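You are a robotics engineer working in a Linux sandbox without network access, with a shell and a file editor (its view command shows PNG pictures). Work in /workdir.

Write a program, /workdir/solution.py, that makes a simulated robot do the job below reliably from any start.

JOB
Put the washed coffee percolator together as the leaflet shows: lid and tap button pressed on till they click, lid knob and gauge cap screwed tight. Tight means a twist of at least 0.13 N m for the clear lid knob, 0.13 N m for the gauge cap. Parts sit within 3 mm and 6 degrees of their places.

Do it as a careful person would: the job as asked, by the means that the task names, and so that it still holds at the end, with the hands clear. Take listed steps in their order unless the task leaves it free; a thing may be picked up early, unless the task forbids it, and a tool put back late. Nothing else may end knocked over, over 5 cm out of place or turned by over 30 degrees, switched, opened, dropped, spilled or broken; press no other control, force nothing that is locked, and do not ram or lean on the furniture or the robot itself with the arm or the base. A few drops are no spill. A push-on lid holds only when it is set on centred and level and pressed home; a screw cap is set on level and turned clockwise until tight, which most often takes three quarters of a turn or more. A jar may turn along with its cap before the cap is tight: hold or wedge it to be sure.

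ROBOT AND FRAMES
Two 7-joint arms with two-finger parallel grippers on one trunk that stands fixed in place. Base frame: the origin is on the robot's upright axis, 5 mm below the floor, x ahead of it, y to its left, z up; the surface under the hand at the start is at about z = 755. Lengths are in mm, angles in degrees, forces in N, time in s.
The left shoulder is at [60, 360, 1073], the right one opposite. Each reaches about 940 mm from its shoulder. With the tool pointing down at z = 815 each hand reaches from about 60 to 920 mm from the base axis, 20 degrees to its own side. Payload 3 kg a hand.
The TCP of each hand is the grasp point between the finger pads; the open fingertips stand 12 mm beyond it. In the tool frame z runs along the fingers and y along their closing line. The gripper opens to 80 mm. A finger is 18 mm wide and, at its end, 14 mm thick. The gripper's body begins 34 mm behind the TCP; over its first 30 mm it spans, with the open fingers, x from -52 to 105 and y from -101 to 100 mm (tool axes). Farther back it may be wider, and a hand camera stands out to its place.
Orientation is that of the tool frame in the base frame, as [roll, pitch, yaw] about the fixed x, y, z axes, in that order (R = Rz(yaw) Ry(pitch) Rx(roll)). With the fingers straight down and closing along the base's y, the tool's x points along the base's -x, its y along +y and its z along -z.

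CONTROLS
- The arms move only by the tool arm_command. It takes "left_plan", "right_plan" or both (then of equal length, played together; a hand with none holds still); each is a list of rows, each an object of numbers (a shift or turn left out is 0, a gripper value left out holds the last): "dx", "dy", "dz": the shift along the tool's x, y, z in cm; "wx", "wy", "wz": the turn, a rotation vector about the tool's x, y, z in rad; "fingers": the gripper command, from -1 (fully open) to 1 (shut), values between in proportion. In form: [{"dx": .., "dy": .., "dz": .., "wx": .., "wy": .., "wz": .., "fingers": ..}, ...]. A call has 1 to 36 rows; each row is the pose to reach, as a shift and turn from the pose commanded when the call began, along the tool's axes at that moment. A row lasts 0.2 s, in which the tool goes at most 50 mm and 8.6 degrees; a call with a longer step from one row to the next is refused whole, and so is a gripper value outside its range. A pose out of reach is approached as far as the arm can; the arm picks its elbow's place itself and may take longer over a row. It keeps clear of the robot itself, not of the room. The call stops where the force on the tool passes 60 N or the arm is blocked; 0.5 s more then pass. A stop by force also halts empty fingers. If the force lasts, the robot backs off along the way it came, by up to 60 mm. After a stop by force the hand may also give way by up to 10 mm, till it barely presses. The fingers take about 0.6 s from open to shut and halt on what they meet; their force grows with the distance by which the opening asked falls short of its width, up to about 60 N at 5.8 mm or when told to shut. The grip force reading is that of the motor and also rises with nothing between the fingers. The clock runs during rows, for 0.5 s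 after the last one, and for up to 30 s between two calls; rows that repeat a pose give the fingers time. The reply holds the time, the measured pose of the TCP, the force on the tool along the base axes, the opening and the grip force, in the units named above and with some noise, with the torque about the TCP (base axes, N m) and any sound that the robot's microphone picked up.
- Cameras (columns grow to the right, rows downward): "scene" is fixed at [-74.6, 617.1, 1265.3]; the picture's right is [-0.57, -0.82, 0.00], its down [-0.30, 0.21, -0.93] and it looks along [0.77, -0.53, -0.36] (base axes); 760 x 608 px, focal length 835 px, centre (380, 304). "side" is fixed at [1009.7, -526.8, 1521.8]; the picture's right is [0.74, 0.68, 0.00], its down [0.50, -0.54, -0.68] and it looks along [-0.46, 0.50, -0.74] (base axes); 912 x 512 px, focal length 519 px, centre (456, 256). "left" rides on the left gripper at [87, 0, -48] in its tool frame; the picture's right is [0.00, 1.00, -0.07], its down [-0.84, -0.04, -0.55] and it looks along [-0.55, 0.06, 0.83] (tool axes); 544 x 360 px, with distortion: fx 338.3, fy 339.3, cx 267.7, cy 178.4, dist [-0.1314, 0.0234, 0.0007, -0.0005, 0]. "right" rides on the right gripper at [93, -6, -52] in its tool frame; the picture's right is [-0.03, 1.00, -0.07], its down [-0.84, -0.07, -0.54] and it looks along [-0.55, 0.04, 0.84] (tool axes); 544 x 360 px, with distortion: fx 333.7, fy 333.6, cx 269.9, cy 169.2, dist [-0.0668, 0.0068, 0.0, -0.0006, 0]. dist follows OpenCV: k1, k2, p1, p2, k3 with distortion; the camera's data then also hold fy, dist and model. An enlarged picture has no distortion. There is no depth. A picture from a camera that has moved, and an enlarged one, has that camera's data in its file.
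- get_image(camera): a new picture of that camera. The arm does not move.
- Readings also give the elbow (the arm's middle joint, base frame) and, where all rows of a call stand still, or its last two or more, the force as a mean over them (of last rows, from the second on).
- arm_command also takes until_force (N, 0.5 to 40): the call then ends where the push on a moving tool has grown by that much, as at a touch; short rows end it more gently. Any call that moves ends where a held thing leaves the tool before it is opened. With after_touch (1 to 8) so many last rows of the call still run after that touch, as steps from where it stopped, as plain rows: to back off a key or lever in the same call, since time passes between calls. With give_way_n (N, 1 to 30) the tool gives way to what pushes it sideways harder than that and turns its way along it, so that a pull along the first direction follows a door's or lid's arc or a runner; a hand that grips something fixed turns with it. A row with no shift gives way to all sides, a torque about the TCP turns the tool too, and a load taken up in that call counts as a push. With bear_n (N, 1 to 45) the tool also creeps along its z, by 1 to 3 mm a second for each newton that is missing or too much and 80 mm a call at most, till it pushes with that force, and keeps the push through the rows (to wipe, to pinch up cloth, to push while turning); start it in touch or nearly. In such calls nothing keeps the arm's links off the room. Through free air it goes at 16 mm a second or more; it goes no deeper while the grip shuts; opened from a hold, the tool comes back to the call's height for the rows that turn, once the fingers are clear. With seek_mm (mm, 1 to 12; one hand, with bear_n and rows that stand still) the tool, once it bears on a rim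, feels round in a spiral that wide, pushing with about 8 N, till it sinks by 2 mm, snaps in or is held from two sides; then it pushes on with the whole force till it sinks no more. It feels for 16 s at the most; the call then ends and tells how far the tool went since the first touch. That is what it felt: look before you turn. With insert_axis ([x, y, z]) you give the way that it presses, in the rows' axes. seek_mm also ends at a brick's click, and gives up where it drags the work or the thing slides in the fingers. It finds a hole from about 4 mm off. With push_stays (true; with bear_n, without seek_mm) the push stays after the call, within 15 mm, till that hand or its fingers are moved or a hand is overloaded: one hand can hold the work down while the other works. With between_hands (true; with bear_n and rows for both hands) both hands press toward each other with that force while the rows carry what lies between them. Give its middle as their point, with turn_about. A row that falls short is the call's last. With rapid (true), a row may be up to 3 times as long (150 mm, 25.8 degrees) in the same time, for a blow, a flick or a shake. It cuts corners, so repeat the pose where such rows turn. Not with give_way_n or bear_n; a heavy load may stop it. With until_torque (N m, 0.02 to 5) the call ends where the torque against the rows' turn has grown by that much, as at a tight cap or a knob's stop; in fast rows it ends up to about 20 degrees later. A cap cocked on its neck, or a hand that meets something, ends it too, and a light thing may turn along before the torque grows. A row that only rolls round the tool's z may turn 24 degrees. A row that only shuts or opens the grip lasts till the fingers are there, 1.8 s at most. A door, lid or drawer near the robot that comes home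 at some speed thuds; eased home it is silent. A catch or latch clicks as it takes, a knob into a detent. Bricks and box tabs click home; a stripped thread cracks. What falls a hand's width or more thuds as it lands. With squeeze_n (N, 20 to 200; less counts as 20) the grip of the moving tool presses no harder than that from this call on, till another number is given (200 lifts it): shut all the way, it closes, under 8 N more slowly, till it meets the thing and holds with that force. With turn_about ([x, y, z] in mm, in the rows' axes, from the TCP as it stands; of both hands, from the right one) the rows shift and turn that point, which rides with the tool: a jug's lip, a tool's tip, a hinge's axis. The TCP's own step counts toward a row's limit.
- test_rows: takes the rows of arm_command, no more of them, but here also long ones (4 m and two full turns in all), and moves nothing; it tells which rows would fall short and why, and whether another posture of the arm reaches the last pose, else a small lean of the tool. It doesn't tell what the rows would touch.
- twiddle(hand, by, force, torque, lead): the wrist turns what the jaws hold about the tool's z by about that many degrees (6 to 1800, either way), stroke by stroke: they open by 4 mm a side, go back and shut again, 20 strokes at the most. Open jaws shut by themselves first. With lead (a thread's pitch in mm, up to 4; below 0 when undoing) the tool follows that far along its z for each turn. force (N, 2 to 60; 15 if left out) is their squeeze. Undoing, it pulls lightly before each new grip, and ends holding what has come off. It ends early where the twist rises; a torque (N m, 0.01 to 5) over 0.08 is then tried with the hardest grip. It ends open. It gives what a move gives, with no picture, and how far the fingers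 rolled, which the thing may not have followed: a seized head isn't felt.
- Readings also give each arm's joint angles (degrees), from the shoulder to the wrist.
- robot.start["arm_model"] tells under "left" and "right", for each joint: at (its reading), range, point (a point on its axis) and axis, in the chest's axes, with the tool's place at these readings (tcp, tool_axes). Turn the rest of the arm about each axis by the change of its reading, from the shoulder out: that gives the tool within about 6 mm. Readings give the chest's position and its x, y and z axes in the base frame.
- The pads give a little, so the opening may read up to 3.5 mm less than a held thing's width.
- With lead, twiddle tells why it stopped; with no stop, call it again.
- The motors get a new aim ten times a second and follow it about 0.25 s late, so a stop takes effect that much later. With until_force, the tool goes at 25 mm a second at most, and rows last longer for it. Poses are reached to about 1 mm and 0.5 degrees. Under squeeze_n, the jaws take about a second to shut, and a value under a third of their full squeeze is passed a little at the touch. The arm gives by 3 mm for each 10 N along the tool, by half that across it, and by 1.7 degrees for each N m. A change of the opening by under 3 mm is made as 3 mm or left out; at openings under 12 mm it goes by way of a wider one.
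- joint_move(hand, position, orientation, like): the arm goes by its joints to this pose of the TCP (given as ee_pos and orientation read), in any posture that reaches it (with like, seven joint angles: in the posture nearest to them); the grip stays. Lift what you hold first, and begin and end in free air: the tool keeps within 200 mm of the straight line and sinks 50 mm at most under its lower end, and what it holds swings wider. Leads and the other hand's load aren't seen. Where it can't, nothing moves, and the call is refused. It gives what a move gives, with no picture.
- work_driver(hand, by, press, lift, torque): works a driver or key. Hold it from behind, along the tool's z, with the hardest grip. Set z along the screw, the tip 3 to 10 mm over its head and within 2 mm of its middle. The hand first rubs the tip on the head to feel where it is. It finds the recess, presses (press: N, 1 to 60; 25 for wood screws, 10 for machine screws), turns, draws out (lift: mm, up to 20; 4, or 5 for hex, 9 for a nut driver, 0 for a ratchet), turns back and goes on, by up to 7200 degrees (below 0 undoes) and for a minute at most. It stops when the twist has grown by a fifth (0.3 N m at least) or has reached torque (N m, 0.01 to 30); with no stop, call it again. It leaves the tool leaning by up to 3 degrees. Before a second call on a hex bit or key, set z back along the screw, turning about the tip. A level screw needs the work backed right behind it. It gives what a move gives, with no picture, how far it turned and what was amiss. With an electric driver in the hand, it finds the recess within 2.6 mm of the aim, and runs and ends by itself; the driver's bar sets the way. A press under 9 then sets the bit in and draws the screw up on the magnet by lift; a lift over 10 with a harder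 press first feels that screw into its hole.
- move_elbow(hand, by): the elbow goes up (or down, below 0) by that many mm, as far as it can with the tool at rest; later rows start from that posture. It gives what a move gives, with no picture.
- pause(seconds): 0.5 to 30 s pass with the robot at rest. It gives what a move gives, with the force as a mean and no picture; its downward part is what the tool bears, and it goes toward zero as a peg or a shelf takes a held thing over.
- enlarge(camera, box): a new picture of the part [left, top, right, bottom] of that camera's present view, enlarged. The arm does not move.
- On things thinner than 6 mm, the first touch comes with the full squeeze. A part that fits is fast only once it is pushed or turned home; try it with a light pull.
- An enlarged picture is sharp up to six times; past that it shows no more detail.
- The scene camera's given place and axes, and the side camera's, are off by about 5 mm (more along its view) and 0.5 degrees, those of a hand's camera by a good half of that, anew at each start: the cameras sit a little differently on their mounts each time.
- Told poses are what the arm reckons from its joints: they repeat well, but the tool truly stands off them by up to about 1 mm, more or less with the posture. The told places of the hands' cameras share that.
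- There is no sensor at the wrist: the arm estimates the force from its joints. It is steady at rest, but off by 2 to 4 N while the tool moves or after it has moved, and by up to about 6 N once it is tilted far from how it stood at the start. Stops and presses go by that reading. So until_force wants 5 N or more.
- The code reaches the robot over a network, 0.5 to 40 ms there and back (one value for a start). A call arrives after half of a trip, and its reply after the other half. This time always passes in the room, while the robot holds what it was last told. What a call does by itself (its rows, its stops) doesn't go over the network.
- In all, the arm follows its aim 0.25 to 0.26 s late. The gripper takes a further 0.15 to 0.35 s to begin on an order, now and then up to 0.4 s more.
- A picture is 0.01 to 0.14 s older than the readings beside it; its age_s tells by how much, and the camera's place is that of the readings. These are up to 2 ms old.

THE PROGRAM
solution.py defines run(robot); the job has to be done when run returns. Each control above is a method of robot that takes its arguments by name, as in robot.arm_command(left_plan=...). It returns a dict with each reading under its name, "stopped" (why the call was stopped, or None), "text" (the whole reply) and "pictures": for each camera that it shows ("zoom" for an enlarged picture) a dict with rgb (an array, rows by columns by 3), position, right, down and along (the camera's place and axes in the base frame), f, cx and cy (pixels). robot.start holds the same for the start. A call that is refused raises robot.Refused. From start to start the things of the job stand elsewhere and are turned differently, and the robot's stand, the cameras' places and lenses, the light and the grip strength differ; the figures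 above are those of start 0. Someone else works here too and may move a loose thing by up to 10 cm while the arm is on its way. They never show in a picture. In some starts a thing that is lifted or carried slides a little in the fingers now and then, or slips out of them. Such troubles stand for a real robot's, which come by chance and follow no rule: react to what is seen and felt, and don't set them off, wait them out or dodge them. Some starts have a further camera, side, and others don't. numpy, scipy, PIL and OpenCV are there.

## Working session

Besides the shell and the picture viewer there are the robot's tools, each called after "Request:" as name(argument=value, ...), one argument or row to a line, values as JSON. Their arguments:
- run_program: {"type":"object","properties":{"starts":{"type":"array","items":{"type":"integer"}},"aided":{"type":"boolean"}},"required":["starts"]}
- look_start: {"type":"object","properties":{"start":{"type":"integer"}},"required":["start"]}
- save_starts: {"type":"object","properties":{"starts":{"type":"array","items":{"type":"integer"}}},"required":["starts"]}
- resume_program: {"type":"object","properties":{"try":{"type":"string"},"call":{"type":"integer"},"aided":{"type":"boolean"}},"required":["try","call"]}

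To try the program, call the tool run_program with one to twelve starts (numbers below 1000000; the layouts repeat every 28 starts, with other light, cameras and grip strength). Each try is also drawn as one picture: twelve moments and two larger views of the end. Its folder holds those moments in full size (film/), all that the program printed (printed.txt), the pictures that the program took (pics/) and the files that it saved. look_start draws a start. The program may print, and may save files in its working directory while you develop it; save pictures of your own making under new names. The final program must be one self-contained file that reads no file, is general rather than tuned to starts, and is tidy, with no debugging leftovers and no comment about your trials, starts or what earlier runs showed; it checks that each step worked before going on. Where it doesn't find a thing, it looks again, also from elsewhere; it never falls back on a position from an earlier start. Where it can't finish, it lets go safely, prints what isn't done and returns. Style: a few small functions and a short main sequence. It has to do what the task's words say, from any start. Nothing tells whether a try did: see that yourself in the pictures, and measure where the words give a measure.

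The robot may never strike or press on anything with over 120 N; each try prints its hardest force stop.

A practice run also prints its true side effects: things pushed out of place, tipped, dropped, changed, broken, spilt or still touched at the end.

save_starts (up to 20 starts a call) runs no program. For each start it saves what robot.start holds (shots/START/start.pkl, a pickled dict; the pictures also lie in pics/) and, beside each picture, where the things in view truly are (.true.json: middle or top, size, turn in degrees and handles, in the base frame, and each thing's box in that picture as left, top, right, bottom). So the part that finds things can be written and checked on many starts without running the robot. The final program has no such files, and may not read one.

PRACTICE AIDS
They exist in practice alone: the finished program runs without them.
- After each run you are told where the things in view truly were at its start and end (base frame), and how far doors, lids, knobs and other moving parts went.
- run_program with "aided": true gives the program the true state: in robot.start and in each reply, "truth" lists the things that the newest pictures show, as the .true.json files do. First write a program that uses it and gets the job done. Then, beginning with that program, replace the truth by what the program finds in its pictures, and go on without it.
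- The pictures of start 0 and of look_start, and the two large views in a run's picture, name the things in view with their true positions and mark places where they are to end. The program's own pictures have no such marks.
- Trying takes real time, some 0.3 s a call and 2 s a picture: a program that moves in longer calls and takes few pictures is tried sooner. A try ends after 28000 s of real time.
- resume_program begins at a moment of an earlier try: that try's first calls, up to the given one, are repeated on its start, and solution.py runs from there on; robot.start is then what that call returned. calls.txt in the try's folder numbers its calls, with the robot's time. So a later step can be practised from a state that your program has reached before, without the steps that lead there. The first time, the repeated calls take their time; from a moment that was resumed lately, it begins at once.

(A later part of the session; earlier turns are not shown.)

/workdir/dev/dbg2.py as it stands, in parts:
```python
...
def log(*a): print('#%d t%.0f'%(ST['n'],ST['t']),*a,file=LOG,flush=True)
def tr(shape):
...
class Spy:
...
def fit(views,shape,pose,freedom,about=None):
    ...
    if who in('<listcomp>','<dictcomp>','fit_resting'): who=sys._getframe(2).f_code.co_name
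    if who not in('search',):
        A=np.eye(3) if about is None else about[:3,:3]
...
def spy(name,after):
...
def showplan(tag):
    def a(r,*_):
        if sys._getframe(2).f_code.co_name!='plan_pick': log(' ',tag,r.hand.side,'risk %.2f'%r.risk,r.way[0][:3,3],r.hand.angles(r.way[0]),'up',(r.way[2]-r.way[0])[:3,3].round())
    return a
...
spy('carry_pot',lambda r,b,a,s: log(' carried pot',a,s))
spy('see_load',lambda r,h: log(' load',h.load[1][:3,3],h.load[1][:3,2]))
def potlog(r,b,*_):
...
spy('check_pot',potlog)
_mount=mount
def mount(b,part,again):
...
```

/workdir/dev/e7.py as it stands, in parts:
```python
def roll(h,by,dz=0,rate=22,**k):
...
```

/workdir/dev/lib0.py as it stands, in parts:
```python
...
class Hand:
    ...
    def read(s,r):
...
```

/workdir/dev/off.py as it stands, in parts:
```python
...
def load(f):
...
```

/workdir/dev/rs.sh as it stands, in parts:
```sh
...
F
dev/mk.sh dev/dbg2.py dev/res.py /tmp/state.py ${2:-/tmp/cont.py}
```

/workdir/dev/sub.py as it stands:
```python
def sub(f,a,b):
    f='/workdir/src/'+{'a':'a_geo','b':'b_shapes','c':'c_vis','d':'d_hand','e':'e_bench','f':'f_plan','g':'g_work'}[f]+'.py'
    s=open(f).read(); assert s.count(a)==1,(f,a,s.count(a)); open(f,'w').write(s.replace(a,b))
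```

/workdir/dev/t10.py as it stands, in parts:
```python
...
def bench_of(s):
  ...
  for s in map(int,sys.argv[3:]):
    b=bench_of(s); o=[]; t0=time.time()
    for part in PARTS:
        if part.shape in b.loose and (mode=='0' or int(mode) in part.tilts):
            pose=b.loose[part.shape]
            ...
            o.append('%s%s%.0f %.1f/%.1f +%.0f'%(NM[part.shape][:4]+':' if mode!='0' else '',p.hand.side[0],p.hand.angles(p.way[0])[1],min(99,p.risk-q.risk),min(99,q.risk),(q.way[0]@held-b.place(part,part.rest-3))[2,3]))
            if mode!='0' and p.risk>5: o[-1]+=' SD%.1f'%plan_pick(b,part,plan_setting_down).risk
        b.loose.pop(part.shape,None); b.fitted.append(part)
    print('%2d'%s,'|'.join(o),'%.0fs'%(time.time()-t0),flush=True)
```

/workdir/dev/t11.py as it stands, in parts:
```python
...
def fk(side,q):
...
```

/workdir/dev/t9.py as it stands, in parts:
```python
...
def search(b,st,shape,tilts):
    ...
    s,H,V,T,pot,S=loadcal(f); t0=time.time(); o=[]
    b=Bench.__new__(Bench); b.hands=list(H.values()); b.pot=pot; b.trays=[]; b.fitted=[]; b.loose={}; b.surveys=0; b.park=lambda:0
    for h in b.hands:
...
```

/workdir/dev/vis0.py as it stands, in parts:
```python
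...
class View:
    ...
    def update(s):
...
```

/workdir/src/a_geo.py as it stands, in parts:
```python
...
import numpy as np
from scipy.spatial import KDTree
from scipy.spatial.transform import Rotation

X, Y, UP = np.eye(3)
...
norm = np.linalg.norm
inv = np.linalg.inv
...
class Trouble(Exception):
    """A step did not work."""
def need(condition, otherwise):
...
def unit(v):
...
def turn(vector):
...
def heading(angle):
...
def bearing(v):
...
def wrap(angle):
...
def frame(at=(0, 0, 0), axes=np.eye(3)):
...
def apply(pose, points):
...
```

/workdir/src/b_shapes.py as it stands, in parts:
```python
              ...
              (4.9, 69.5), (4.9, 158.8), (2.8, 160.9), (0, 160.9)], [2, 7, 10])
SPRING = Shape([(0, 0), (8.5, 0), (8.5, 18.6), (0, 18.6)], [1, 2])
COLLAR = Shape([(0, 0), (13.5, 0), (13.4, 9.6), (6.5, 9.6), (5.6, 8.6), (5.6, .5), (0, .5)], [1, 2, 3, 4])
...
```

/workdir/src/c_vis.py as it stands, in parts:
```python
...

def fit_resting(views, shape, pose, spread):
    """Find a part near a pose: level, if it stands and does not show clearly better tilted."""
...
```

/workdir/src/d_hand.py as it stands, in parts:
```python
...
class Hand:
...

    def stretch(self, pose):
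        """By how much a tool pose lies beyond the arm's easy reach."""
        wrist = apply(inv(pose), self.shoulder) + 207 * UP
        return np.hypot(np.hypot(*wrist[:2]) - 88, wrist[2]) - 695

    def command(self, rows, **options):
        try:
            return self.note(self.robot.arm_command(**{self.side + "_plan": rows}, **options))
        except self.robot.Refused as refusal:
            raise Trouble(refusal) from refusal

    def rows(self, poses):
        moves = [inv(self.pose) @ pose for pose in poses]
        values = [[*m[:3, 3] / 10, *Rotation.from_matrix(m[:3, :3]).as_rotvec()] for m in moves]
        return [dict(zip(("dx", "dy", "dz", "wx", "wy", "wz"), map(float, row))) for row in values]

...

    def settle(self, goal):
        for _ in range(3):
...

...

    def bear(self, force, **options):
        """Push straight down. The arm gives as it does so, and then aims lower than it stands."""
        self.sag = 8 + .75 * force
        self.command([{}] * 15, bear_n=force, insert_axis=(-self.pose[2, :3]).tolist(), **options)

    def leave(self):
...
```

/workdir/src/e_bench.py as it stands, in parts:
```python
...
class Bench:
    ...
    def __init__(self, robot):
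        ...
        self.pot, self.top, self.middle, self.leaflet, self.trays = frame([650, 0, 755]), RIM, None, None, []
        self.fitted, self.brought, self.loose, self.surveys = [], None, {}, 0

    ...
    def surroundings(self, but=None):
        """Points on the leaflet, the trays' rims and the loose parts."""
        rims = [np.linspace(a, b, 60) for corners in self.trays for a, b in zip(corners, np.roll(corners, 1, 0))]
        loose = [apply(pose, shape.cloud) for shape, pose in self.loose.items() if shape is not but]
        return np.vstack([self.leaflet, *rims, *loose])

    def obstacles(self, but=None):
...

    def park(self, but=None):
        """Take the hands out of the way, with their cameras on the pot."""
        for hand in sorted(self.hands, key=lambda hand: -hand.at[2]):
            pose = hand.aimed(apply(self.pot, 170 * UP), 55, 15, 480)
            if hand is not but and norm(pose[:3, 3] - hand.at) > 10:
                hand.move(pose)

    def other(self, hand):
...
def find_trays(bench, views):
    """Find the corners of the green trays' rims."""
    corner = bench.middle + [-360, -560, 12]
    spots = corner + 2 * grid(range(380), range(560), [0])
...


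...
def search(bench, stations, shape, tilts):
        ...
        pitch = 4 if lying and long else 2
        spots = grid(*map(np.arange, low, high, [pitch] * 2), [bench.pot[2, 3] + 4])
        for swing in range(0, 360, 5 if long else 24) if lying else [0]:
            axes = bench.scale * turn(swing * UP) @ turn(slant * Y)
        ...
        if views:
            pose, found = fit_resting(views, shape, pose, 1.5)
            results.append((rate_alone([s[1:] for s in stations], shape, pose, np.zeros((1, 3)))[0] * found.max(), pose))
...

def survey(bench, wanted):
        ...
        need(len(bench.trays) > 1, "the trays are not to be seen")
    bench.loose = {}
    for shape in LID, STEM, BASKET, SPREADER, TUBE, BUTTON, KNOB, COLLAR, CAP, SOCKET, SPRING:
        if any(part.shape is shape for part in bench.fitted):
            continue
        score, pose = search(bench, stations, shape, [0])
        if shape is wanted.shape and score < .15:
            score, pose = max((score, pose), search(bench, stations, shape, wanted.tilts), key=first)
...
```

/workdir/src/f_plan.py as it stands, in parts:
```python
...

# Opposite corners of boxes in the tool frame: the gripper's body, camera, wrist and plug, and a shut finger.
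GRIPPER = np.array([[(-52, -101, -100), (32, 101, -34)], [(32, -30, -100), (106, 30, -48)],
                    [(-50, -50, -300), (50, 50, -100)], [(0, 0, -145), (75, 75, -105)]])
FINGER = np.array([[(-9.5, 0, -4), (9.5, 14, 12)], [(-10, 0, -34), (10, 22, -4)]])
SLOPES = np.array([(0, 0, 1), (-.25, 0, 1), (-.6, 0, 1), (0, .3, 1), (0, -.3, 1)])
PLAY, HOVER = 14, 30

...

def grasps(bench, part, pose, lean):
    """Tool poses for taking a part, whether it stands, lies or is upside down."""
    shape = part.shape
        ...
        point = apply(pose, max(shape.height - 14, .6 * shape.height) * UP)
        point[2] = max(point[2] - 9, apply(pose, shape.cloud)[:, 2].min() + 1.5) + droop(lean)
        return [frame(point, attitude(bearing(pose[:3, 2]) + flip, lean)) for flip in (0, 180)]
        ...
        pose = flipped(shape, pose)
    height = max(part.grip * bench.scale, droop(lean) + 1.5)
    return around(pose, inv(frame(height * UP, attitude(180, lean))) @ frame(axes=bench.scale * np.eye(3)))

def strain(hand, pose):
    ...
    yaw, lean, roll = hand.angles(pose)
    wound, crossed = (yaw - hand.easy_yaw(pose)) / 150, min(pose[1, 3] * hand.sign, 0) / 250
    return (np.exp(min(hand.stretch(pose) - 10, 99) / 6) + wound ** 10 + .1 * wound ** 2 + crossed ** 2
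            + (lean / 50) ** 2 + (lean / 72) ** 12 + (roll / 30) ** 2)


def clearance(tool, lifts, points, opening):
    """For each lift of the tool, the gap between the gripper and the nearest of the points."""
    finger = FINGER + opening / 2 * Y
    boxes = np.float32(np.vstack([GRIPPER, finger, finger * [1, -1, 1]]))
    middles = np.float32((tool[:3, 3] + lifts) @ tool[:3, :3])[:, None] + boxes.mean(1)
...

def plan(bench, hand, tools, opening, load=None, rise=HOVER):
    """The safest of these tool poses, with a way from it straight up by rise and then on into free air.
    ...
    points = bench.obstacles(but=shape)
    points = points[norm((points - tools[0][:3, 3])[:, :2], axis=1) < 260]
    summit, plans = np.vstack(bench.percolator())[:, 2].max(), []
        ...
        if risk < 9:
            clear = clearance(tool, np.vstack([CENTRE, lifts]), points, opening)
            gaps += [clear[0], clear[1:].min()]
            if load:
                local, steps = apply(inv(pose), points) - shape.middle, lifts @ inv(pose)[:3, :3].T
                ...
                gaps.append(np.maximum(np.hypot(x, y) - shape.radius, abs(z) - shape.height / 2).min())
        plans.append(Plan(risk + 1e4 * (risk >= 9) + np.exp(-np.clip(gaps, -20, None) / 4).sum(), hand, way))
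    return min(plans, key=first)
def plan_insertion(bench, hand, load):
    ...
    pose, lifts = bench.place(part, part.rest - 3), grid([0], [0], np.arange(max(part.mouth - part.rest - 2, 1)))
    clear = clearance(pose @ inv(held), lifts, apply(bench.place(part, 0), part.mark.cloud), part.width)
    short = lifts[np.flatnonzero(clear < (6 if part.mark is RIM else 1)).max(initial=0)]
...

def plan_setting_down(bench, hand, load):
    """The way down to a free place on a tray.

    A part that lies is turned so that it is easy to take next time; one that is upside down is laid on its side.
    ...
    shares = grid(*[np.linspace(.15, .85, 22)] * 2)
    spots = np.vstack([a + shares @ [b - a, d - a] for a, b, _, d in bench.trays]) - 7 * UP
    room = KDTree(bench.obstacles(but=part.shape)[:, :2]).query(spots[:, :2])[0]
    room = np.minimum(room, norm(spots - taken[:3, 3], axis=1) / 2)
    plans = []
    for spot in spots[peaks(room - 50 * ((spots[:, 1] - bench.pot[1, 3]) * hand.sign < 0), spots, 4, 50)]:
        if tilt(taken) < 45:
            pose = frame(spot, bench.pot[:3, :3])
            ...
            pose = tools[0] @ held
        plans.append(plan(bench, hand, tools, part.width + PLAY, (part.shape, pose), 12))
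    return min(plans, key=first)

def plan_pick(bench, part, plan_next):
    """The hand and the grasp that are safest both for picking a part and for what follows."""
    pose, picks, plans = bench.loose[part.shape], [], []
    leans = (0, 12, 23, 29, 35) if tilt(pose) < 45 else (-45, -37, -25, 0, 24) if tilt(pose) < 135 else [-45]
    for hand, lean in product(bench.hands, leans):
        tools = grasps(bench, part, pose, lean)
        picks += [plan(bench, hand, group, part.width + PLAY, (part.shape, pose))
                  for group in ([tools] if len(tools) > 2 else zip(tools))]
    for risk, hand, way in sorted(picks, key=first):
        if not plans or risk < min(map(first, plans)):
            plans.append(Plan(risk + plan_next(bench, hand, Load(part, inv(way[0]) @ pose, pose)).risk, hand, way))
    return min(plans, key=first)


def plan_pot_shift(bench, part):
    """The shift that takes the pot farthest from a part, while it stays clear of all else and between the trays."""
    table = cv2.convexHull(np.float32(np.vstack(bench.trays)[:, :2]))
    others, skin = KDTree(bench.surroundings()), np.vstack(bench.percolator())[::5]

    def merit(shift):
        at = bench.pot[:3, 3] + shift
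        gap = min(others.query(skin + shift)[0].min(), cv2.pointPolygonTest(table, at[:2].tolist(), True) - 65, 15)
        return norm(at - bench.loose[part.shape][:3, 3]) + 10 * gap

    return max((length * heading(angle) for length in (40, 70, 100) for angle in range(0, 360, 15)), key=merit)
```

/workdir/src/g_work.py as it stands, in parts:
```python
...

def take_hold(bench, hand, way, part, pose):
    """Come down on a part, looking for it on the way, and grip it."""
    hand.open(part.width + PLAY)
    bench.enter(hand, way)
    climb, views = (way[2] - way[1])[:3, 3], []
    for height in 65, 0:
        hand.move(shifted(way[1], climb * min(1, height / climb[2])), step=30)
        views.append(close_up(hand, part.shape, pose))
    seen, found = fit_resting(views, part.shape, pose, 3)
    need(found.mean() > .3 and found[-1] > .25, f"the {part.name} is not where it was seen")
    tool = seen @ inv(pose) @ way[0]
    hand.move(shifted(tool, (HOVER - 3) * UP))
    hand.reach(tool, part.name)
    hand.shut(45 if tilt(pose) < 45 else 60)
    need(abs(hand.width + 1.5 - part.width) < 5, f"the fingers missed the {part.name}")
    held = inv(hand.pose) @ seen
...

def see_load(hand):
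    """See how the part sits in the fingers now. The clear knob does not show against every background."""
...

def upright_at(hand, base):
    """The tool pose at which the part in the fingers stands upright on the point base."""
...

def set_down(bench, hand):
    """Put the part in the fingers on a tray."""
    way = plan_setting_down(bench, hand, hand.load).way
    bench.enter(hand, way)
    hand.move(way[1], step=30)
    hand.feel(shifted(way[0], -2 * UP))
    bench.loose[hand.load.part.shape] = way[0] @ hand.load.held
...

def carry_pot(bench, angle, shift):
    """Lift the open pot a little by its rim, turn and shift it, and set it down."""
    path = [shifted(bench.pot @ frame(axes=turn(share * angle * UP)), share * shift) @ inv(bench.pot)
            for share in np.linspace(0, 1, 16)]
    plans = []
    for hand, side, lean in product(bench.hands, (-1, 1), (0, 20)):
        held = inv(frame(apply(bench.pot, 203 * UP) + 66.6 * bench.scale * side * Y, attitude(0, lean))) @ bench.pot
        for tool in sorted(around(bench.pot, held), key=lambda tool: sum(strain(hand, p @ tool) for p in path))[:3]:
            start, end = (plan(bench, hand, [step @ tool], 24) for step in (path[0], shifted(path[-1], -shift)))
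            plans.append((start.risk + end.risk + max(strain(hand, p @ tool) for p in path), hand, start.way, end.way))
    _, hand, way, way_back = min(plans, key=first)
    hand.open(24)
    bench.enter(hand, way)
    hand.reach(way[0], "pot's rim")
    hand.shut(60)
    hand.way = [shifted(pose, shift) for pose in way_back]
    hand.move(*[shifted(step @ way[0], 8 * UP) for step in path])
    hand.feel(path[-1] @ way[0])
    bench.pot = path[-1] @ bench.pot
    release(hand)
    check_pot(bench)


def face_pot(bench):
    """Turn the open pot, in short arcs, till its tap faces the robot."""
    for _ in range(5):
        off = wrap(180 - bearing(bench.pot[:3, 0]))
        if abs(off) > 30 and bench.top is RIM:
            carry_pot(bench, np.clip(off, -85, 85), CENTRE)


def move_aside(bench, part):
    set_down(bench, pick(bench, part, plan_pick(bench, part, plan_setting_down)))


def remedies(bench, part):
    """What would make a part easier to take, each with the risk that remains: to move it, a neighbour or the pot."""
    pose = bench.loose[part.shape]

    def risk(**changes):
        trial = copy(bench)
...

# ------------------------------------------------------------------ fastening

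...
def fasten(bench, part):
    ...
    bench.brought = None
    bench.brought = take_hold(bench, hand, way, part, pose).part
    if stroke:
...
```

```bash
cd /workdir && cp -r src /tmp/src_024 && python3 - <<'E'
import sys; sys.path.insert(0,'dev')
from sub import sub
sub('a','from scipy.spatial import KDTree','from scipy.spatial import Delaunay, KDTree')
sub('b','SPRING = Shape([(0, 0), (8.5, 0), (8.5, 18.6), (0, 18.6)], [1, 2])','SPRING = Shape([(6.8, 0), (8.5, 0), (8.5, 18.6), (6.8, 18.2)], [1, 2, 3])')
s=open('src/c_vis.py').read(); i=s.index('def fit_resting')
open('src/c_vis.py','w').write(s[:i]+'''def fit_resting(views, shape, pose, spread, ground):
    """Find a part near a pose: level on the ground, if it stands and does not show clearly better otherwise."""
    seen, found = fit(views, shape, pose, [spread, spread, 2.5, 4, 4, 4])
    if not 45 < tilt(pose) < 135:
        level = frame(pose[:3, 3], between(pose[:3, 2], pose[:3, 2] * UP) @ pose[:3, :3])
        level = shifted(level, (ground - apply(level, shape.cloud)[:, 2].min()) * UP)
        level, shown = fit(views, shape, level, [spread, spread, .5])
        if shown.mean() > .8 * found.mean():
            return level, shown
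    return seen, found

''')
sub('d','''    def stretch(self, pose):
        """By how much a tool pose lies beyond the arm's easy reach."""
        wrist = apply(inv(pose), self.shoulder) + 207 * UP
        return np.hypot(np.hypot(*wrist[:2]) - 88, wrist[2]) - 695
''','''    def stretch(self, pose):
        """By how much a tool pose lies beyond the arm's easy reach."""
        wrist = apply(inv(pose), self.shoulder) + 207 * UP
        return np.hypot(np.hypot(*wrist[:2]) - 88, wrist[2]) - 695

    def forearm(self, pose):
        """The wrist's middle and the forearm's direction at a tool pose, with the elbow up."""
        top, fingers = apply(pose, -207 * UP), pose[:3, 2]
        span = top - self.shoulder
        along = turn((np.degrees(np.arccos(min(norm(span) / 800, 1))) + 7) * unit(np.cross(UP, span))) @ unit(span)
        return top - 88 * unit(along - fingers * (along @ fingers)), along
''')
sub('d','''    def settle(self, goal):''','''    def unwind(self, goal):
        """Go to a goal by the joints, if the arm is caught at their limits."""
        angles = Rotation.from_matrix(goal[:3, :3]).as_euler("xyz", degrees=True)
        if "out of reach" in self.reply["text"]:
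            with suppress(self.robot.Refused):
                self.note(self.robot.joint_move(hand=self.side, position=goal[:3, 3].tolist(), orientation=angles.tolist(),
                                                like=self.robot.start[self.side + "_joint angles"]))

    def settle(self, goal):''')
sub('d','''    def bear(self, force, **options):
        """Push straight down. The arm gives as it does so, and then aims lower than it stands."""
        self.sag = 8 + .75 * force
        self.command([{}] * 15, bear_n=force, insert_axis=(-self.pose[2, :3]).tolist(), **options)
''','''    def bear(self, force, shift=CENTRE, **options):
        """Push straight down, while shifting. The arm gives as it pushes, and then aims lower than it stands."""
        self.sag = 8 + .75 * force
        rows = self.rows([shifted(self.pose, share * shift) for share in np.linspace(-.4, 1, 15).clip(0)])
        self.command(rows, bear_n=force, insert_axis=(-self.pose[2, :3]).tolist(), **options)
''')
sub('d','''        return [dict(zip(("dx", "dy", "dz", "wx", "wy", "wz"), map(float, row))) for row in values]''','''        return [dict(zip(("dx", "dy", "dz", "wx", "wy", "wz"), row)) for row in np.round(values, 5).tolist()]''')
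sub('e','self.fitted, self.brought, self.loose, self.surveys = [], None, {}, 0','self.fitted, self.brought, self.loose, self.snags, self.surveys = [], None, {}, [], 0')
sub('e','''        """Points on the leaflet, the trays' rims and the loose parts."""
        rims = [np.linspace(a, b, 60) for corners in self.trays for a, b in zip(corners, np.roll(corners, 1, 0))]
        loose = [apply(pose, shape.cloud) for shape, pose in self.loose.items() if shape is not but]
        return np.vstack([self.leaflet, *rims, *loose])
''','''        """Points on the leaflet, the trays' rims, the loose parts and whatever the fingers have run into."""
        edges = [corners + width * unit(corners.mean(0) - corners) for corners in self.trays for width in (0, 9)]
        rims = [np.linspace(a, b, 60) for corners in edges for a, b in zip(corners, np.roll(corners, 1, 0))]
        loose = [apply(pose, shape.cloud) for shape, pose in self.loose.items() if shape is not but]
        return np.vstack([self.leaflet, *rims, *loose, *self.snags])
''')
sub('e','''    def park(self, but=None):
        """Take the hands out of the way, with their cameras on the pot."""
        for hand in sorted(self.hands, key=lambda hand: -hand.at[2]):
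            pose = hand.aimed(apply(self.pot, 170 * UP), 55, 15, 480)
            if hand is not but and norm(pose[:3, 3] - hand.at) > 10:
                hand.move(pose)
''','''    def ground(self, spots):
        """The height of the table or the tray under each spot."""
        on_tray = np.any([Delaunay(corners[:, :2]).find_simplex(spots[..., :2]) >= 0 for corners in self.trays], 0)
        return self.pot[2, 3] + 4.7 * on_tray

    def inset(self, spot):
        """How far a spot lies inside the part of the table that the trays span."""
        return cv2.pointPolygonTest(cv2.convexHull(np.float32(np.vstack(self.trays)[:, :2])), spot[:2].tolist(), True)

    def parked(self, hand):
        return hand.aimed(apply(self.pot, 170 * UP), 55, 15, 480)

    def park(self, but=None):
        """Take the hands out of the way, with their cameras on the pot."""
        for hand in sorted(self.hands, key=lambda hand: -hand.at[2]):
            if hand is not but and norm(self.parked(hand)[:3, 3] - hand.at) > 10:
                hand.move(self.parked(hand))
''')
sub('e','corner = bench.middle + [-360, -560, 12]','corner = bench.middle + [-360, -560, 14]')
sub('e','''        spots = grid(*map(np.arange, low, high, [pitch] * 2), [bench.pot[2, 3] + 4])
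''','''        spots = grid(*map(np.arange, low, high, [pitch] * 2), [0])
        spots[:, 2] = bench.ground(spots)
''')
sub('e','pose, found = fit_resting(views, shape, pose, 1.5)','pose, found = fit_resting(views, shape, pose, 1.5, bench.ground(pose[:3, 3]))')
sub('e','''    bench.loose = {}
    for shape in LID, STEM, BASKET, SPREADER, TUBE, BUTTON, KNOB, COLLAR, CAP, SOCKET, SPRING:
        if any(part.shape is shape for part in bench.fitted):
            continue
        score, pose = search(bench, stations, shape, [0])
''','''    socket, bench.loose = bench.loose.get(SOCKET), {}
    for shape in LID, STEM, BASKET, SPREADER, TUBE, BUTTON, KNOB, COLLAR, CAP, SOCKET, SPRING:
        if any(part.shape is shape for part in bench.fitted):
            continue
        score, pose = (1, socket) if shape is SOCKET and socket is not None else search(bench, stations, shape, [0])
''')
E
sed -i 's/b.surveys=0; b.park/b.surveys=0; b.snags=[]; b.middle=pot[:3,3]; b.park/' dev/t9.py
cat >> dev/t11.py <<'E'
E
python3 - <<'E'
exec(open('dev/t11.py').read().split("for side,pose,q,el in")[0])
E_=[]
for side,pose,q,el in pickle.load(open('runs/025_start24/arm.pkl','rb')):
    o,t=fk(side,q); h=Hand.__new__(Hand); h.shoulder=o[0][0]; w,a=h.forearm(pose); f=o[4][1]*(-1 if side=='left' else 1)
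    E_.append([*(o[5][0]-w),np.degrees(np.arcsin(f[2])-np.arcsin(a[2]))])
print(np.mean(E_,0),np.std(E_,0),np.abs(E_).max(0))
E
(OMP_NUM_THREADS=1 python3 dev/t9.py 0 > /tmp/t9_0.txt 2>&1 &  OMP_NUM_THREADS=1 python3 dev/t9.py 1 > /tmp/t9_1.txt 2>&1 &) ; grep -h "take_hold \(KNOB\|TUBE\|CAP\|BUTTON\)" runs/024_start24/log.txt runs/019_start[02]/log.txt | awk '{print $5,$6,$7}' | tr '\n' ';'
```

```text
[-1.  -1.  -1.   1.3] [2.8 4.3 2.2 2.8] [15.3 14.2 13.   8.3]
KNOB [0.58 0.55];KNOB [0.55 0.54];KNOB [0.52 0.54];KNOB [0.52 0.53];TUBE [0.78 0.8;TUBE [0.77 0.8;CAP [0.76 0.69];CAP [0.77 0.69];CAP [0.69 0.71];CAP [0.69 0.71];BUTTON [0.83 0.7;BUTTON [0.83 0.69];BUTTON [0.79 0.62];BUTTON [0.79 0.62];KNOB [0.33 0.24];KNOB [0.52 0.53];KNOB [0.51 0.49];TUBE [0.73 0.74];CAP [0.7 0.73];CAP [0.63 0.56];BUTTON [0.78 0.61];BUTTON [0.73 0.61];KNOB [0.33 0.3;KNOB [0.53 0.52];TUBE [0.82 0.83];CAP [0.77 0.73];CAP [0.67 0.64];BUTTON [0.81 0.6;BUTTON [0.8 0.71];
```

```bash
cd /workdir && python3 - <<'E'
import sys; sys.path.insert(0,'dev')
from sub import sub
sub('c','if shown.mean() > .8 * found.mean():','if shown.mean() > .87 * found.mean():')
sub('f','''# Opposite corners of boxes in the tool frame: the gripper's body, camera, wrist and plug, and a shut finger.''',
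'''# Opposite corners of boxes in the left tool's frame: the gripper's body, camera, neck and plug, and a finger with
# the way that it shuts. FOREARM: the middles of balls that cover it, along it and inward from the wrist.''')
sub('f','''FINGER = np.array([[(-9.5, 0, -4), (9.5, 14, 12)], [(-10, 0, -34), (10, 22, -4)]])
''','''FINGER = np.array([[(-9.5, -6, -4), (9.5, 14, 12)], [(-10, 0, -34), (10, 22, -4)]])
FOREARM = np.array([(0, 0), (0, 70), (-100, 55), (-200, 20)])
''')
sub('f','''def grasps(bench, part, pose, lean):
    """Tool poses for taking a part, whether it stands, lies or is upside down."""''','''def grasps(bench, part, pose, lean, over=1.5):
    """Tool poses for taking a part that stands, lies or is upside down, with the fingertips so far over the ground."""''')
sub('f','''apply(pose, shape.cloud)[:, 2].min() + 1.5) + droop(lean)''','''apply(pose, shape.cloud)[:, 2].min() + over) + droop(lean)''')
sub('f','droop(lean) + 1.5)\n','droop(lean) + over)\n')
sub('f','''    wound, crossed = (yaw - hand.easy_yaw(pose)) / 150, min(pose[1, 3] * hand.sign, 0) / 250
    return (np.exp(min(hand.stretch(pose) - 10, 99) / 6) + wound ** 10 + .1 * wound ** 2 + crossed ** 2
            + (lean / 50) ** 2 + (lean / 72) ** 12 + (roll / 30) ** 2)
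''','''    wound, crossed = (yaw - hand.easy_yaw(pose)) / 145, min(pose[1, 3] * hand.sign, 0) / 250
    along, stretch = hand.forearm(pose)[1], hand.stretch(pose)
    hinge = np.cross(along, pose[:3, 2])
    bent = norm(hinge) + hinge @ unit(np.cross(UP, along))
    return (np.exp(np.minimum([(stretch - 10) / 6, -(stretch + 470) / 15, (.5 - bent) / .08], 16)).sum() + crossed ** 2
            + wound ** 10 + .1 * wound ** 2 + (lean / 50) ** 2 + (lean / 72) ** 12 + (roll / 30) ** 2)
''')
sub('f','def clearance(tool, lifts, points, opening):','def clearance(hand, tool, lifts, points, opening):')
sub('f','np.vstack([GRIPPER, finger, finger * [1, -1, 1]])','np.vstack([GRIPPER * [1, hand.sign, 1], finger, finger * [1, -1, 1]])')
sub('f','''def plan(bench, hand, tools''','''def arm_clearance(hand, tool, lifts, points):
    """The least gap between the forearm and the points, over these lifts of the tool."""
    wrist, along = hand.forearm(tool)
    balls = wrist + FOREARM @ [along, hand.sign * unit(np.cross(tool[:3, 2], along))]
    return cdist((balls + lifts[:, None]).reshape(-1, 3), points).min(initial=999) - 62


def plan(bench, hand, tools''')
sub('a','from scipy.spatial.transform','from scipy.spatial.distance import cdist\nfrom scipy.spatial.transform')
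sub('f','axis=1) < 260]','axis=1) < 300]')
sub('f','''            clear = clearance(tool, np.vstack([CENTRE, lifts]), points, opening)
            gaps += [clear[0], clear[1:].min()]
''','''            stops = np.vstack([CENTRE, lifts])
            clear = clearance(hand, tool, stops, points, opening)
            gaps += [clear[0], clear[1:].min(), arm_clearance(hand, tool, stops[:4], points)]
''')
sub('f','''        plans.append(Plan(risk + 1e4 * (risk >= 9) + np.exp(-np.clip(gaps, -20, None) / 4).sum(), hand, way))''',
'''        overlaps = np.negative(gaps).clip(None, 20)
        plans.append(Plan(risk + 1e4 * (risk >= 9) + (np.exp(overlaps / 4) + overlaps.clip(0)).sum(), hand, way))''')
sub('f','clear = clearance(pose @ inv(held), lifts, apply(bench.place(part, 0), part.mark.cloud), part.width)','clear = clearance(hand, pose @ inv(held), lifts, apply(bench.place(part, 0), part.mark.cloud), part.width + PLAY)')
sub('f','''def plan_setting_down(bench, hand, load):
    """The way down to a free place on a tray.
''','''def plan_setting_down(bench, hand, load, elsewhere=True):
    """The way down to a free place on a tray.
''')
sub('f','''    spots = np.vstack([a + shares @ [b - a, d - a] for a, b, _, d in bench.trays]) - 7 * UP
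    room = KDTree(bench.obstacles(but=part.shape)[:, :2]).query(spots[:, :2])[0]
    room = np.minimum(room, norm(spots - taken[:3, 3], axis=1) / 2)
''','''    spots = np.vstack([a + shares @ [b - a, d - a] for a, b, _, d in bench.trays])
    spots[:, 2] = bench.ground(spots)
    room = KDTree(bench.obstacles(but=part.shape)[:, :2]).query(spots[:, :2])[0]
    if elsewhere:
        room = np.minimum(room, part.shape.radius + norm(spots - taken[:3, 3], axis=1) / 3)
''')
s=open('src/f_plan.py').read(); i=s.index('def plan_pick')
open('src/f_plan.py','w').write(s[:i]+'''def plan_pick(bench, part, plan_next):
    """The hand and the grasp that are safest both for picking a part and for what follows.

    A small part that stands by a tray's rim may also be taken by its upper half.
    """
    pose, picks, plans = bench.loose[part.shape], [], []
    leans = (0, 12, 23, 29, 35) if tilt(pose) < 45 else (-45, -37, -25, 0, 24) if tilt(pose) < 135 else [-45]
    styles = [(lean, 1.5) for lean in leans]
    if tilt(pose) < 45 and 18 < part.shape.height < 30:
        styles += [(0, 10.5), (12, 10.5), (23, 10.5)]
    for hand, (lean, over) in product(bench.hands, styles):
        tools = grasps(bench, part, pose, lean, over)
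        for group in [tools] if len(tools) > 2 else zip(tools):
            risk, _, way = plan(bench, hand, group, part.width + PLAY, (part.shape, pose))
            picks.append(Plan(risk + (over > 5), hand, way))
    for risk, hand, way in sorted(picks, key=first):
        if not plans or risk < min(map(first, plans)):
            plans.append(Plan(risk + plan_next(bench, hand, Load(part, inv(way[0]) @ pose, pose)).risk, hand, way))
    return min(plans, key=first)


def plan_slide(bench, part):
    """The way for shut fingers onto a part's top, and the short shift that gives the part most room."""
    pose, others = bench.loose[part.shape], KDTree(bench.obstacles(but=part.shape))
    plans = [plan(bench, hand, grasps(bench, part, pose, lean, part.shape.height + 1), 0, (part.shape, pose))
             for hand, lean in product(bench.hands, (0, 12, 23))]
    shifts = [25 * heading(angle) for angle in range(0, 360, 15)]
    return min(plans, key=first), max(shifts, key=lambda shift: others.query(pose[:3, 3] + shift)[0])


def pot_shifts(bench):
    """The shifts after which the pot stands clear of all else, between the trays."""
    others, skin = KDTree(bench.surroundings()), np.vstack(bench.percolator())[::3]
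    shifts = [length * heading(angle) for length in (35, 65, 95, 125) for angle in range(0, 360, 15)]
    return [shift for shift in shifts if bench.inset(bench.pot[:3, 3] + shift) > 70
            and all(others.query(skin + share * shift, distance_upper_bound=11)[0].min() > 10 for share in (1, .6))]
''')

sub('g','''def take_hold(bench, hand, way, part, pose):
    """Come down on a part, looking for it on the way, and grip it."""
    hand.open(part.width + PLAY)
    bench.enter(hand, way)
    climb, views = (way[2] - way[1])[:3, 3], []
    for height in 65, 0:
        hand.move(shifted(way[1], climb * min(1, height / climb[2])), step=30)
        views.append(close_up(hand, part.shape, pose))
    seen, found = fit_resting(views, part.shape, pose, 3)
    need(found.mean() > .3 and found[-1] > .25, f"the {part.name} is not where it was seen")
    tool = seen @ inv(pose) @ way[0]
    hand.move(shifted(tool, (HOVER - 3) * UP))
    hand.reach(tool, part.name)
''','''def take_hold(bench, hand, way, part, pose, ground):
    """Come down on a part, looking for it on the way, and grip it."""
    hand.open(part.width + PLAY)
    bench.enter(hand, way)
    climb, views = (way[2] - way[1])[:3, 3], []
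    for height in 130, 0:
        hand.move(shifted(way[1], climb * min(1, height / climb[2])), step=CAREFUL)
        views.append(close_up(hand, part.shape, pose))
    seen, found = fit_resting(views, part.shape, pose, 3, ground)
    need(found.mean() > .33 and found[-1] > .28, f"the {part.name} is not where it was seen")
    tool = seen @ inv(pose) @ way[0]
    hand.move(shifted(tool, (HOVER - 3) * UP))
    bench.snags.append(apply(tool, 7 * UP + np.outer([-1, 1], (part.width / 2 + PLAY) * Y)))
    hand.reach(tool, part.name)
    bench.snags.clear()
''')
s=open('src/g_work.py').read(); i=s.index('def see_load'); j=s.index('def upright_at')
open('src/g_work.py','w').write(s[:i]+'''def see_load(bench, hand):
    """See with both cameras whether the part has slid in the fingers."""
    part, held, _ = hand.load
    need(hand.width > part.width - 7, f"the {part.name} slipped out")
    views = [close_up(either, part.shape, hand.pose @ held) for either in (hand, bench.other(hand))]
    swung = [hand.pose @ frame(axes=turn(angle * Y)) @ held for angle in (0, -5, 5, -10, 10)]
    fits = [fit(views, part.shape, swung[0], [.4, .2, .3, .2, .3], about=hand.pose),
            *[fit(views, part.shape, start, [2.5, .3, 3, .5, 1.5], about=hand.pose) for start in swung]]
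    pose, found = fits[np.argmax([found.mean() + .06 * (k == 0) for k, (_, found) in enumerate(fits)])]
    need(found.max() > .25, f"the {part.name} has shifted in the fingers")
    hand.load = hand.load._replace(held=inv(hand.pose) @ pose)


def see_site(bench, hand):
    """Where exactly the part in the fingers is to go. What it hides, the other hand's camera must see in place."""
    part, held, _ = hand.load
    site = bench.place(part, 0)
    for either in hand, bench.other(hand):
        view = close_up(either, part.mark, site)
        view.cover(apply(hand.pose @ held, part.shape.cloud))
        seen, found = fit([view], part.mark, site, [1.5, 1.5, 0])
        if found[0] > .25:
            return (seen if either is hand else site)[:3, 3] * [1, 1, 0]
    raise Trouble(f"the place for the {part.name} does not show")


def pick(bench, part, planned):
    """Take a loose part and lift it into free air."""
    (risk, hand, way), pose = planned, bench.loose[part.shape]
    need(risk < 20, f"the {part.name} cannot be reached safely")
    hand.load = take_hold(bench, hand, way, part, pose, bench.ground(pose[:3, 3]))
    del bench.loose[part.shape]
    hand.move(shifted(hand.pose, 20 * UP), step=10)
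    hand.leave()
    return hand


'''+s[j:])
sub('f','PLAY, HOVER = 14, 30','PLAY, HOVER, CAREFUL = 14, 30, 15')
sub('g','''def set_down(bench, hand):
    """Put the part in the fingers on a tray."""
    way = plan_setting_down(bench, hand, hand.load).way
    bench.enter(hand, way)
    hand.move(way[1], step=30)
''','''def set_down(bench, hand, elsewhere):
    """Put the part in the fingers on a tray."""
    way = plan_setting_down(bench, hand, hand.load, elsewhere).way
    bench.enter(hand, way)
    hand.move(way[1], step=CAREFUL)
''')
sub('f','(part.shape, pose), 12))','(part.shape, pose), 20))')
sub('g','''    bench.enter(hand, way)
    bench.brought, hand.sounds, bench.other(hand).sounds = part, [], []
    for nudge in 0, 0, 1.5, -1.5:
        hand.move(way[1], step=30)
        see_load(hand)
        site = bench.place(part, 0)
        view = close_up(hand, part.mark, site)
        view.cover(apply(hand.pose @ hand.load.held, part.shape.cloud))
        site, found = fit([view], part.mark, site, [1.5, 1.5, 0])
        need(found[0] > .25, f"the place for the {part.name} does not show")
        aim = site[:3, 3] * [1, 1, 0] + nudge * heading(hand.angles(hand.pose)[0])
''','''    onlooker, target = bench.other(hand), apply(way[1] @ hand.load.held, part.shape.middle)
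    bench.enter(hand, way)
    with suppress(Trouble):
        onlooker.move(onlooker.aimed(target, np.clip(165 - target[0] / 6, 60, 90), 42, 400))
    bench.brought, hand.sounds, onlooker.sounds = part, [], []
    for nudge in 0, 0, 1.5, -1.5:
        hand.move(way[1], step=CAREFUL)
        see_load(bench, hand)
        aim = see_site(bench, hand) + nudge * heading(hand.angles(hand.pose)[0])
''')
s=open('src/g_work.py').read(); i=s.index('def carry_pot'); j=s.index('# ------------------------------------------------------------------ fastening')
open('src/g_work.py','w').write(s[:i]+'''def carry_pot(bench, angle, shift):
    """Lift the open pot a little by its rim, turn and shift it, and set it down.

    Its far side stays on the table, so that side has to trail.
    """
    path = [shifted(bench.pot @ frame(axes=turn(share * angle * UP)), share * shift) @ inv(bench.pot)
            for share in np.linspace(0, 1, 16)]
    plans = []
    for hand, side, lean in product(bench.hands, (-1, 1), (0, 20)):
        held = inv(frame(apply(bench.pot, 204 * UP) + 66.6 * bench.scale * side * Y, attitude(0, lean))) @ bench.pot
        tools = [(max(strain(hand, step @ tool) for step in path[::5]), tool) for tool in around(bench.pot, held)
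                 if (tool - bench.pot)[:3, 3] @ shift >= 45 * norm(shift)]
        for risk, tool in sorted(tools, key=first)[:4]:
            start, end = (plan(bench, hand, [step @ tool], 24) for step in (path[0], shifted(path[-1], -shift)))
            plans.append((risk + start.risk + end.risk, hand, start.way, end.way))
    _, hand, way, way_back = min(plans, key=first)
    hand.open(24)
    bench.enter(hand, way)
    hand.reach(way[0], "pot's rim")
    hand.shut(60)
    hand.way = [shifted(pose, shift) for pose in way_back]
    hand.move(*[shifted(step @ way[0], 8 * UP) for step in path])
    hand.feel(path[-1] @ way[0])
    bench.pot = path[-1] @ bench.pot
    release(hand)
    check_pot(bench)


def face_pot(bench):
    """Turn the open pot, in short arcs, till its tap faces the robot, and keep the tap over the table."""
    for _ in range(5 * (bench.top is RIM)):
        off, tap = wrap(180 - bearing(bench.pot[:3, 0])), apply(bench.pot, AT_TAP)
        if abs(off) > 30:
            carry_pot(bench, np.clip(off, -85, 85), CENTRE)
        elif bench.inset(tap) < -10:
            shifts = [shift for shift in pot_shifts(bench) if bench.inset(tap + shift) > 0]
            if shifts:
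                carry_pot(bench, 0, min(shifts, key=lambda shift: norm(shift) + abs(shift[1])))


def move_aside(bench, part):
    set_down(bench, pick(bench, part, plan_pick(bench, part, plan_setting_down)), elsewhere=True)


def slide(bench, part, planned, shift):
    """Slide a low part along, with the shut fingers on its top."""
    _, hand, way = planned
    hand.shut(40)
    bench.enter(hand, way)
    hand.move(way[1], step=CAREFUL)
    hand.feel(way[0])
    hand.bear(8, shift)
    bench.loose[part.shape], bench.snags = shifted(bench.loose[part.shape], shift), []
    hand.leave()


def remedies(bench, part):
    """What would make a part easier to take, each with the risk that remains: to move it, a neighbour or the pot."""
    pose = bench.loose[part.shape]

    def risk(**changes):
        trial = copy(bench)
        vars(trial).update(changes)
        return plan_pick(trial, part, plan_insertion if tilt(pose) < 45 else plan_setting_down).risk + 1

    if tilt(pose) > 45:
        yield risk(), partial(move_aside, bench, part)
    elif part.shape is COLLAR:
        planned, shift = plan_slide(bench, part)
        there = {**bench.loose, COLLAR: shifted(pose, shift)}
        yield risk(loose=there, snags=[]) + planned.risk / 2, partial(slide, bench, part, planned, shift)
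    for other in PARTS:
        if other.shape in bench.loose and 0 < norm((bench.loose[other.shape] - pose)[:3, 3]) < 180:
            rest = {shape: at for shape, at in bench.loose.items() if shape is not other.shape}
            yield (risk(loose=rest) + plan_pick(bench, other, plan_setting_down).risk + 1,
                   partial(move_aside, bench, other))
    shifts = np.array(pot_shifts(bench) * (bench.top is RIM))
    if len(shifts):
        for shift in shifts[peaks(norm((bench.pot - pose)[:3, 3] + shifts, axis=1), shifts, 5, 55)]:
            yield risk(pot=shifted(bench.pot, shift)) + 2.5, partial(carry_pot, bench, 0, shift)


def fetch(bench, part):
    """Bring a loose part to its place, making room first where that helps."""
    for rounds_left in range(4, -1, -1):
        planned = plan_pick(bench, part, plan_insertion)
        options = list(remedies(bench, part)) if planned.risk > 4 and rounds_left else []
        if not options or min(map(first, options)) > planned.risk:
            break
        min(options, key=first)[1]()
    insert(bench, pick(bench, part, planned))


'''+s[j:])
sub('g','''    hand.move(way[1], step=30)
    hand.reach(way[0], "pot's handle")''','''    hand.move(way[1], step=CAREFUL)
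    hand.reach(way[0], "pot's handle")''')
sub('g','take_hold(bench, hand, way, part, pose).part','take_hold(bench, hand, way, part, pose, pose[2, 3]).part')
sub('g','''                set_down(bench, hand)
        with suppress(Trouble):
            release(hand)
            bench.park(but=bench.other(hand))
''','''                set_down(bench, hand, elsewhere=False)
        with suppress(Trouble):
            release(hand)
            bench.park(but=bench.other(hand))
        hand.unwind(bench.parked(hand))
''')
E
cat /tmp/t9_*.txt | sort -n | sed 's/ | /|/g' | cut -c1-250
```

```text
(no output)
```

```bash
cd /workdir && python3 - <<'E'
s=open('dev/dbg2.py').read()
s=s.replace("spy('see_load',lambda r,h: log(' load',h.load[1][:3,3],h.load[1][:3,2]))","spy('see_load',lambda r,b,h: log(' load',h.load[1][:3,3],'swing %.1f'%np.degrees(np.arctan2(h.load[1][0,2],-h.load[1][2,2])),'at',apply(h.pose@h.load[1],h.load[0].shape.middle).round(1),'H',np.array(ST['fs'][-6:]).mean(1)))\nspy('slide',lambda r,*a: log(' slid',a[3],tr(COLLAR)))")
s=s.replace("    if who not in('search',):","    if who=='see_load': ST.setdefault('fs',[]).append(f)\n    if who not in('search',):")
s=s.replace("if sys._getframe(2).f_code.co_name!='plan_pick':","if sys._getframe(2).f_code.co_name not in('plan_pick','risk','remedies'):")
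s=s.replace("_mount=mount","_rem=remedies\ndef remedies(b,p):\n    r=list(_rem(b,p)); log(' remedies',[('%.1f'%min(k,99),f.func.__name__[:5],f.args[1].name[-6:] if f.args[1] else f.args[2][:2].round()) for k,f in r]); return r\n_mount=mount")
open('dev/dbg2.py','w').write(s)
s=open('dev/t10.py').read()
s=s.replace("z+12]","z+14]").replace("            if mode!='0' and p.risk>5: o[-1]+=' SD%.1f'%plan_pick(b,part,plan_setting_down).risk","            if p.risk>4:\n                k,f=min(remedies(b,part),key=first,default=(99,None)); o[-1]+=' ->%.1f %s %s'%(k,f.func.__name__[:5],f.args[1].name[-6:] if f.args[1] else f.args[2][:2].round()) if f else ' none'")
s=s.replace("    b=bench_of(s); o=[]","    b=bench_of(s)\n    if len(b.trays)<2: continue\n    o=['tap %.0f'%b.inset(apply(b.pot,AT_TAP))]")
s=s.replace("b.fitted.append(part)","b.fitted.append(part); b.top=COVER if len(b.fitted)>5 else RIM")
open('dev/t10.py','w').write(s)
E
sleep 420; cat /tmp/t9_*.txt | sort -n | sed 's/ | /|/g' | cut -c1-250
```

```text
  6 2 ledge -5|lid 0.34  1|stem 0.05 636|stem 0.11  4|bask 0.33  3|spre 0.29  4|tube 0.25  1|butt 0.55  1|knob 0.23  1|coll 0.56  2|cap 0.40  0|tube 0.35 17|spri 0.27  1|-1..9|-3..10 132s
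  8 2 ledge -2|lid 0.30  1|stem 0.33  1|bask 0.26  2|spre 0.36  0|tube 0.21  1|butt 0.51  3|knob 0.14  1|coll 0.37  3|cap 0.39  5|tube 0.29 22|spri 0.12  1|-2..4|-2..14 46s
 12 2 ledge -2|lid 0.37  1|stem 0.18  1|bask 0.29  1|spre 0.35  0|tube 0.30  1|butt 0.50  1|knob 0.16  1|coll 0.43  1|cap 0.37  1|tube 0.31 23|spri 0.07  8|-2..2|-2..1 39s
 13 2 ledge 1|lid 0.35  2|stem 0.22  1|bask 0.31  2|spre 0.26  1|tube 0.30  2|butt 0.46  1|knob 0.21  1|coll 0.48  1|cap 0.37  2|tube 0.28 19|spri 0.28  2|-2..6|-4..2 40s
 15 2 ledge 0|lid 0.34  1|stem 0.05 530|stem 0.14  1|bask 0.23  1|spre 0.43  0|tube 0.35  1|butt 0.50  1|knob 0.22  1|coll 0.43  1|cap 0.35  1|tube 0.32 18|spri 0.34  1|-2..1|-2..6 130s
 16 2 ledge -2|lid 0.41  1|stem 0.06 689|stem 0.09  6|bask 0.36  2|spre 0.39  2|tube 0.37  1|butt 0.55  2|knob 0.26  0|coll 0.04 716|cap 0.40  1|tube 0.42 19|spri 0.30  1|-1..1|-3..9 138s
 20 2 ledge -6|lid 0.46  1|stem 0.27  1|bask 0.36  2|spre 0.39  2|tube 0.28  1|butt 0.56  1|knob 0.26  1|coll 0.55  1|cap 0.35  1|tube 0.32 24|spri 0.11  1|-2..2|-2..2 47s
 24 2 ledge -1|lid 0.39  1|stem 0.28  1|bask 0.37  1|spre 0.38  1|tube 0.31  1|butt 0.57  1|knob 0.25  1|coll 0.40  1|cap 0.39  1|tube 0.44 28|spri 0.25  1|-3..3|-2..2 38s
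 25 2 ledge -4|lid 0.35  1|stem 0.41  1|bask 0.36  1|spre 0.50  1|tube 0.32  1|butt 0.46  1|knob 0.25  0|coll 0.32  1|cap 0.38  2|tube 0.41 26|spri 0.33  1|-4..-0|-6..10 37s
 29 2 ledge -1|lid 0.36  2|stem 0.25  1|bask 0.37  1|spre 0.37  1|tube 0.33  0|butt 0.52  1|knob 0.22  1|coll 0.55  1|cap 0.32  1|tube 0.31 27|spri 0.21  1|-4..2|-3..9 39s
 31 2 ledge -3|lid 0.31  1|stem 0.35  1|bask 0.32  1|spre 0.24  3|tube 0.30  1|butt 0.54  1|knob 0.24  1|coll 0.49  1|cap 0.41  0|tube 0.44 28|spri 0.21  2|-2..2|-3..9 36s
 32 2 ledge -2|lid 0.41  1|stem 0.26  2|bask 0.36  2|spre 0.43  1|tube 0.26  1|butt 0.49  0|knob 0.27  1|coll 0.49  1|cap 0.45  1|tube 0.28 16|spri 0.20  1|-2..1|-2..3 45s
 37 2 ledge -2|lid 0.38  1|stem 0.29  1|bask 0.30  0|spre 0.39  1|tube 0.24  1|butt 0.39  1|knob 0.16  1|coll 0.30  2|cap 0.31  1|tube 0.42 29|spri 0.09  2|-2..2|-3..1 42s
 45 2 ledge -3|lid 0.34  1|stem 0.33  2|bask 0.31  2|spre 0.40  2|tube 0.26  1|butt 0.43  1|knob 0.21  1|coll 0.48  2|cap 0.38  1|tube 0.37 23|spri 0.23  1|-5..6|-1..7 40s
 54 2 ledge -1|lid 0.41  2|stem 0.28  1|bask 0.29  1|spre 0.40  1|tube 0.23  1|butt 0.42  1|knob 0.20  1|coll 0.45  1|cap 0.27  2|tube 0.39 24|spri 0.18  1|-5..8|-2..6 37s
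```

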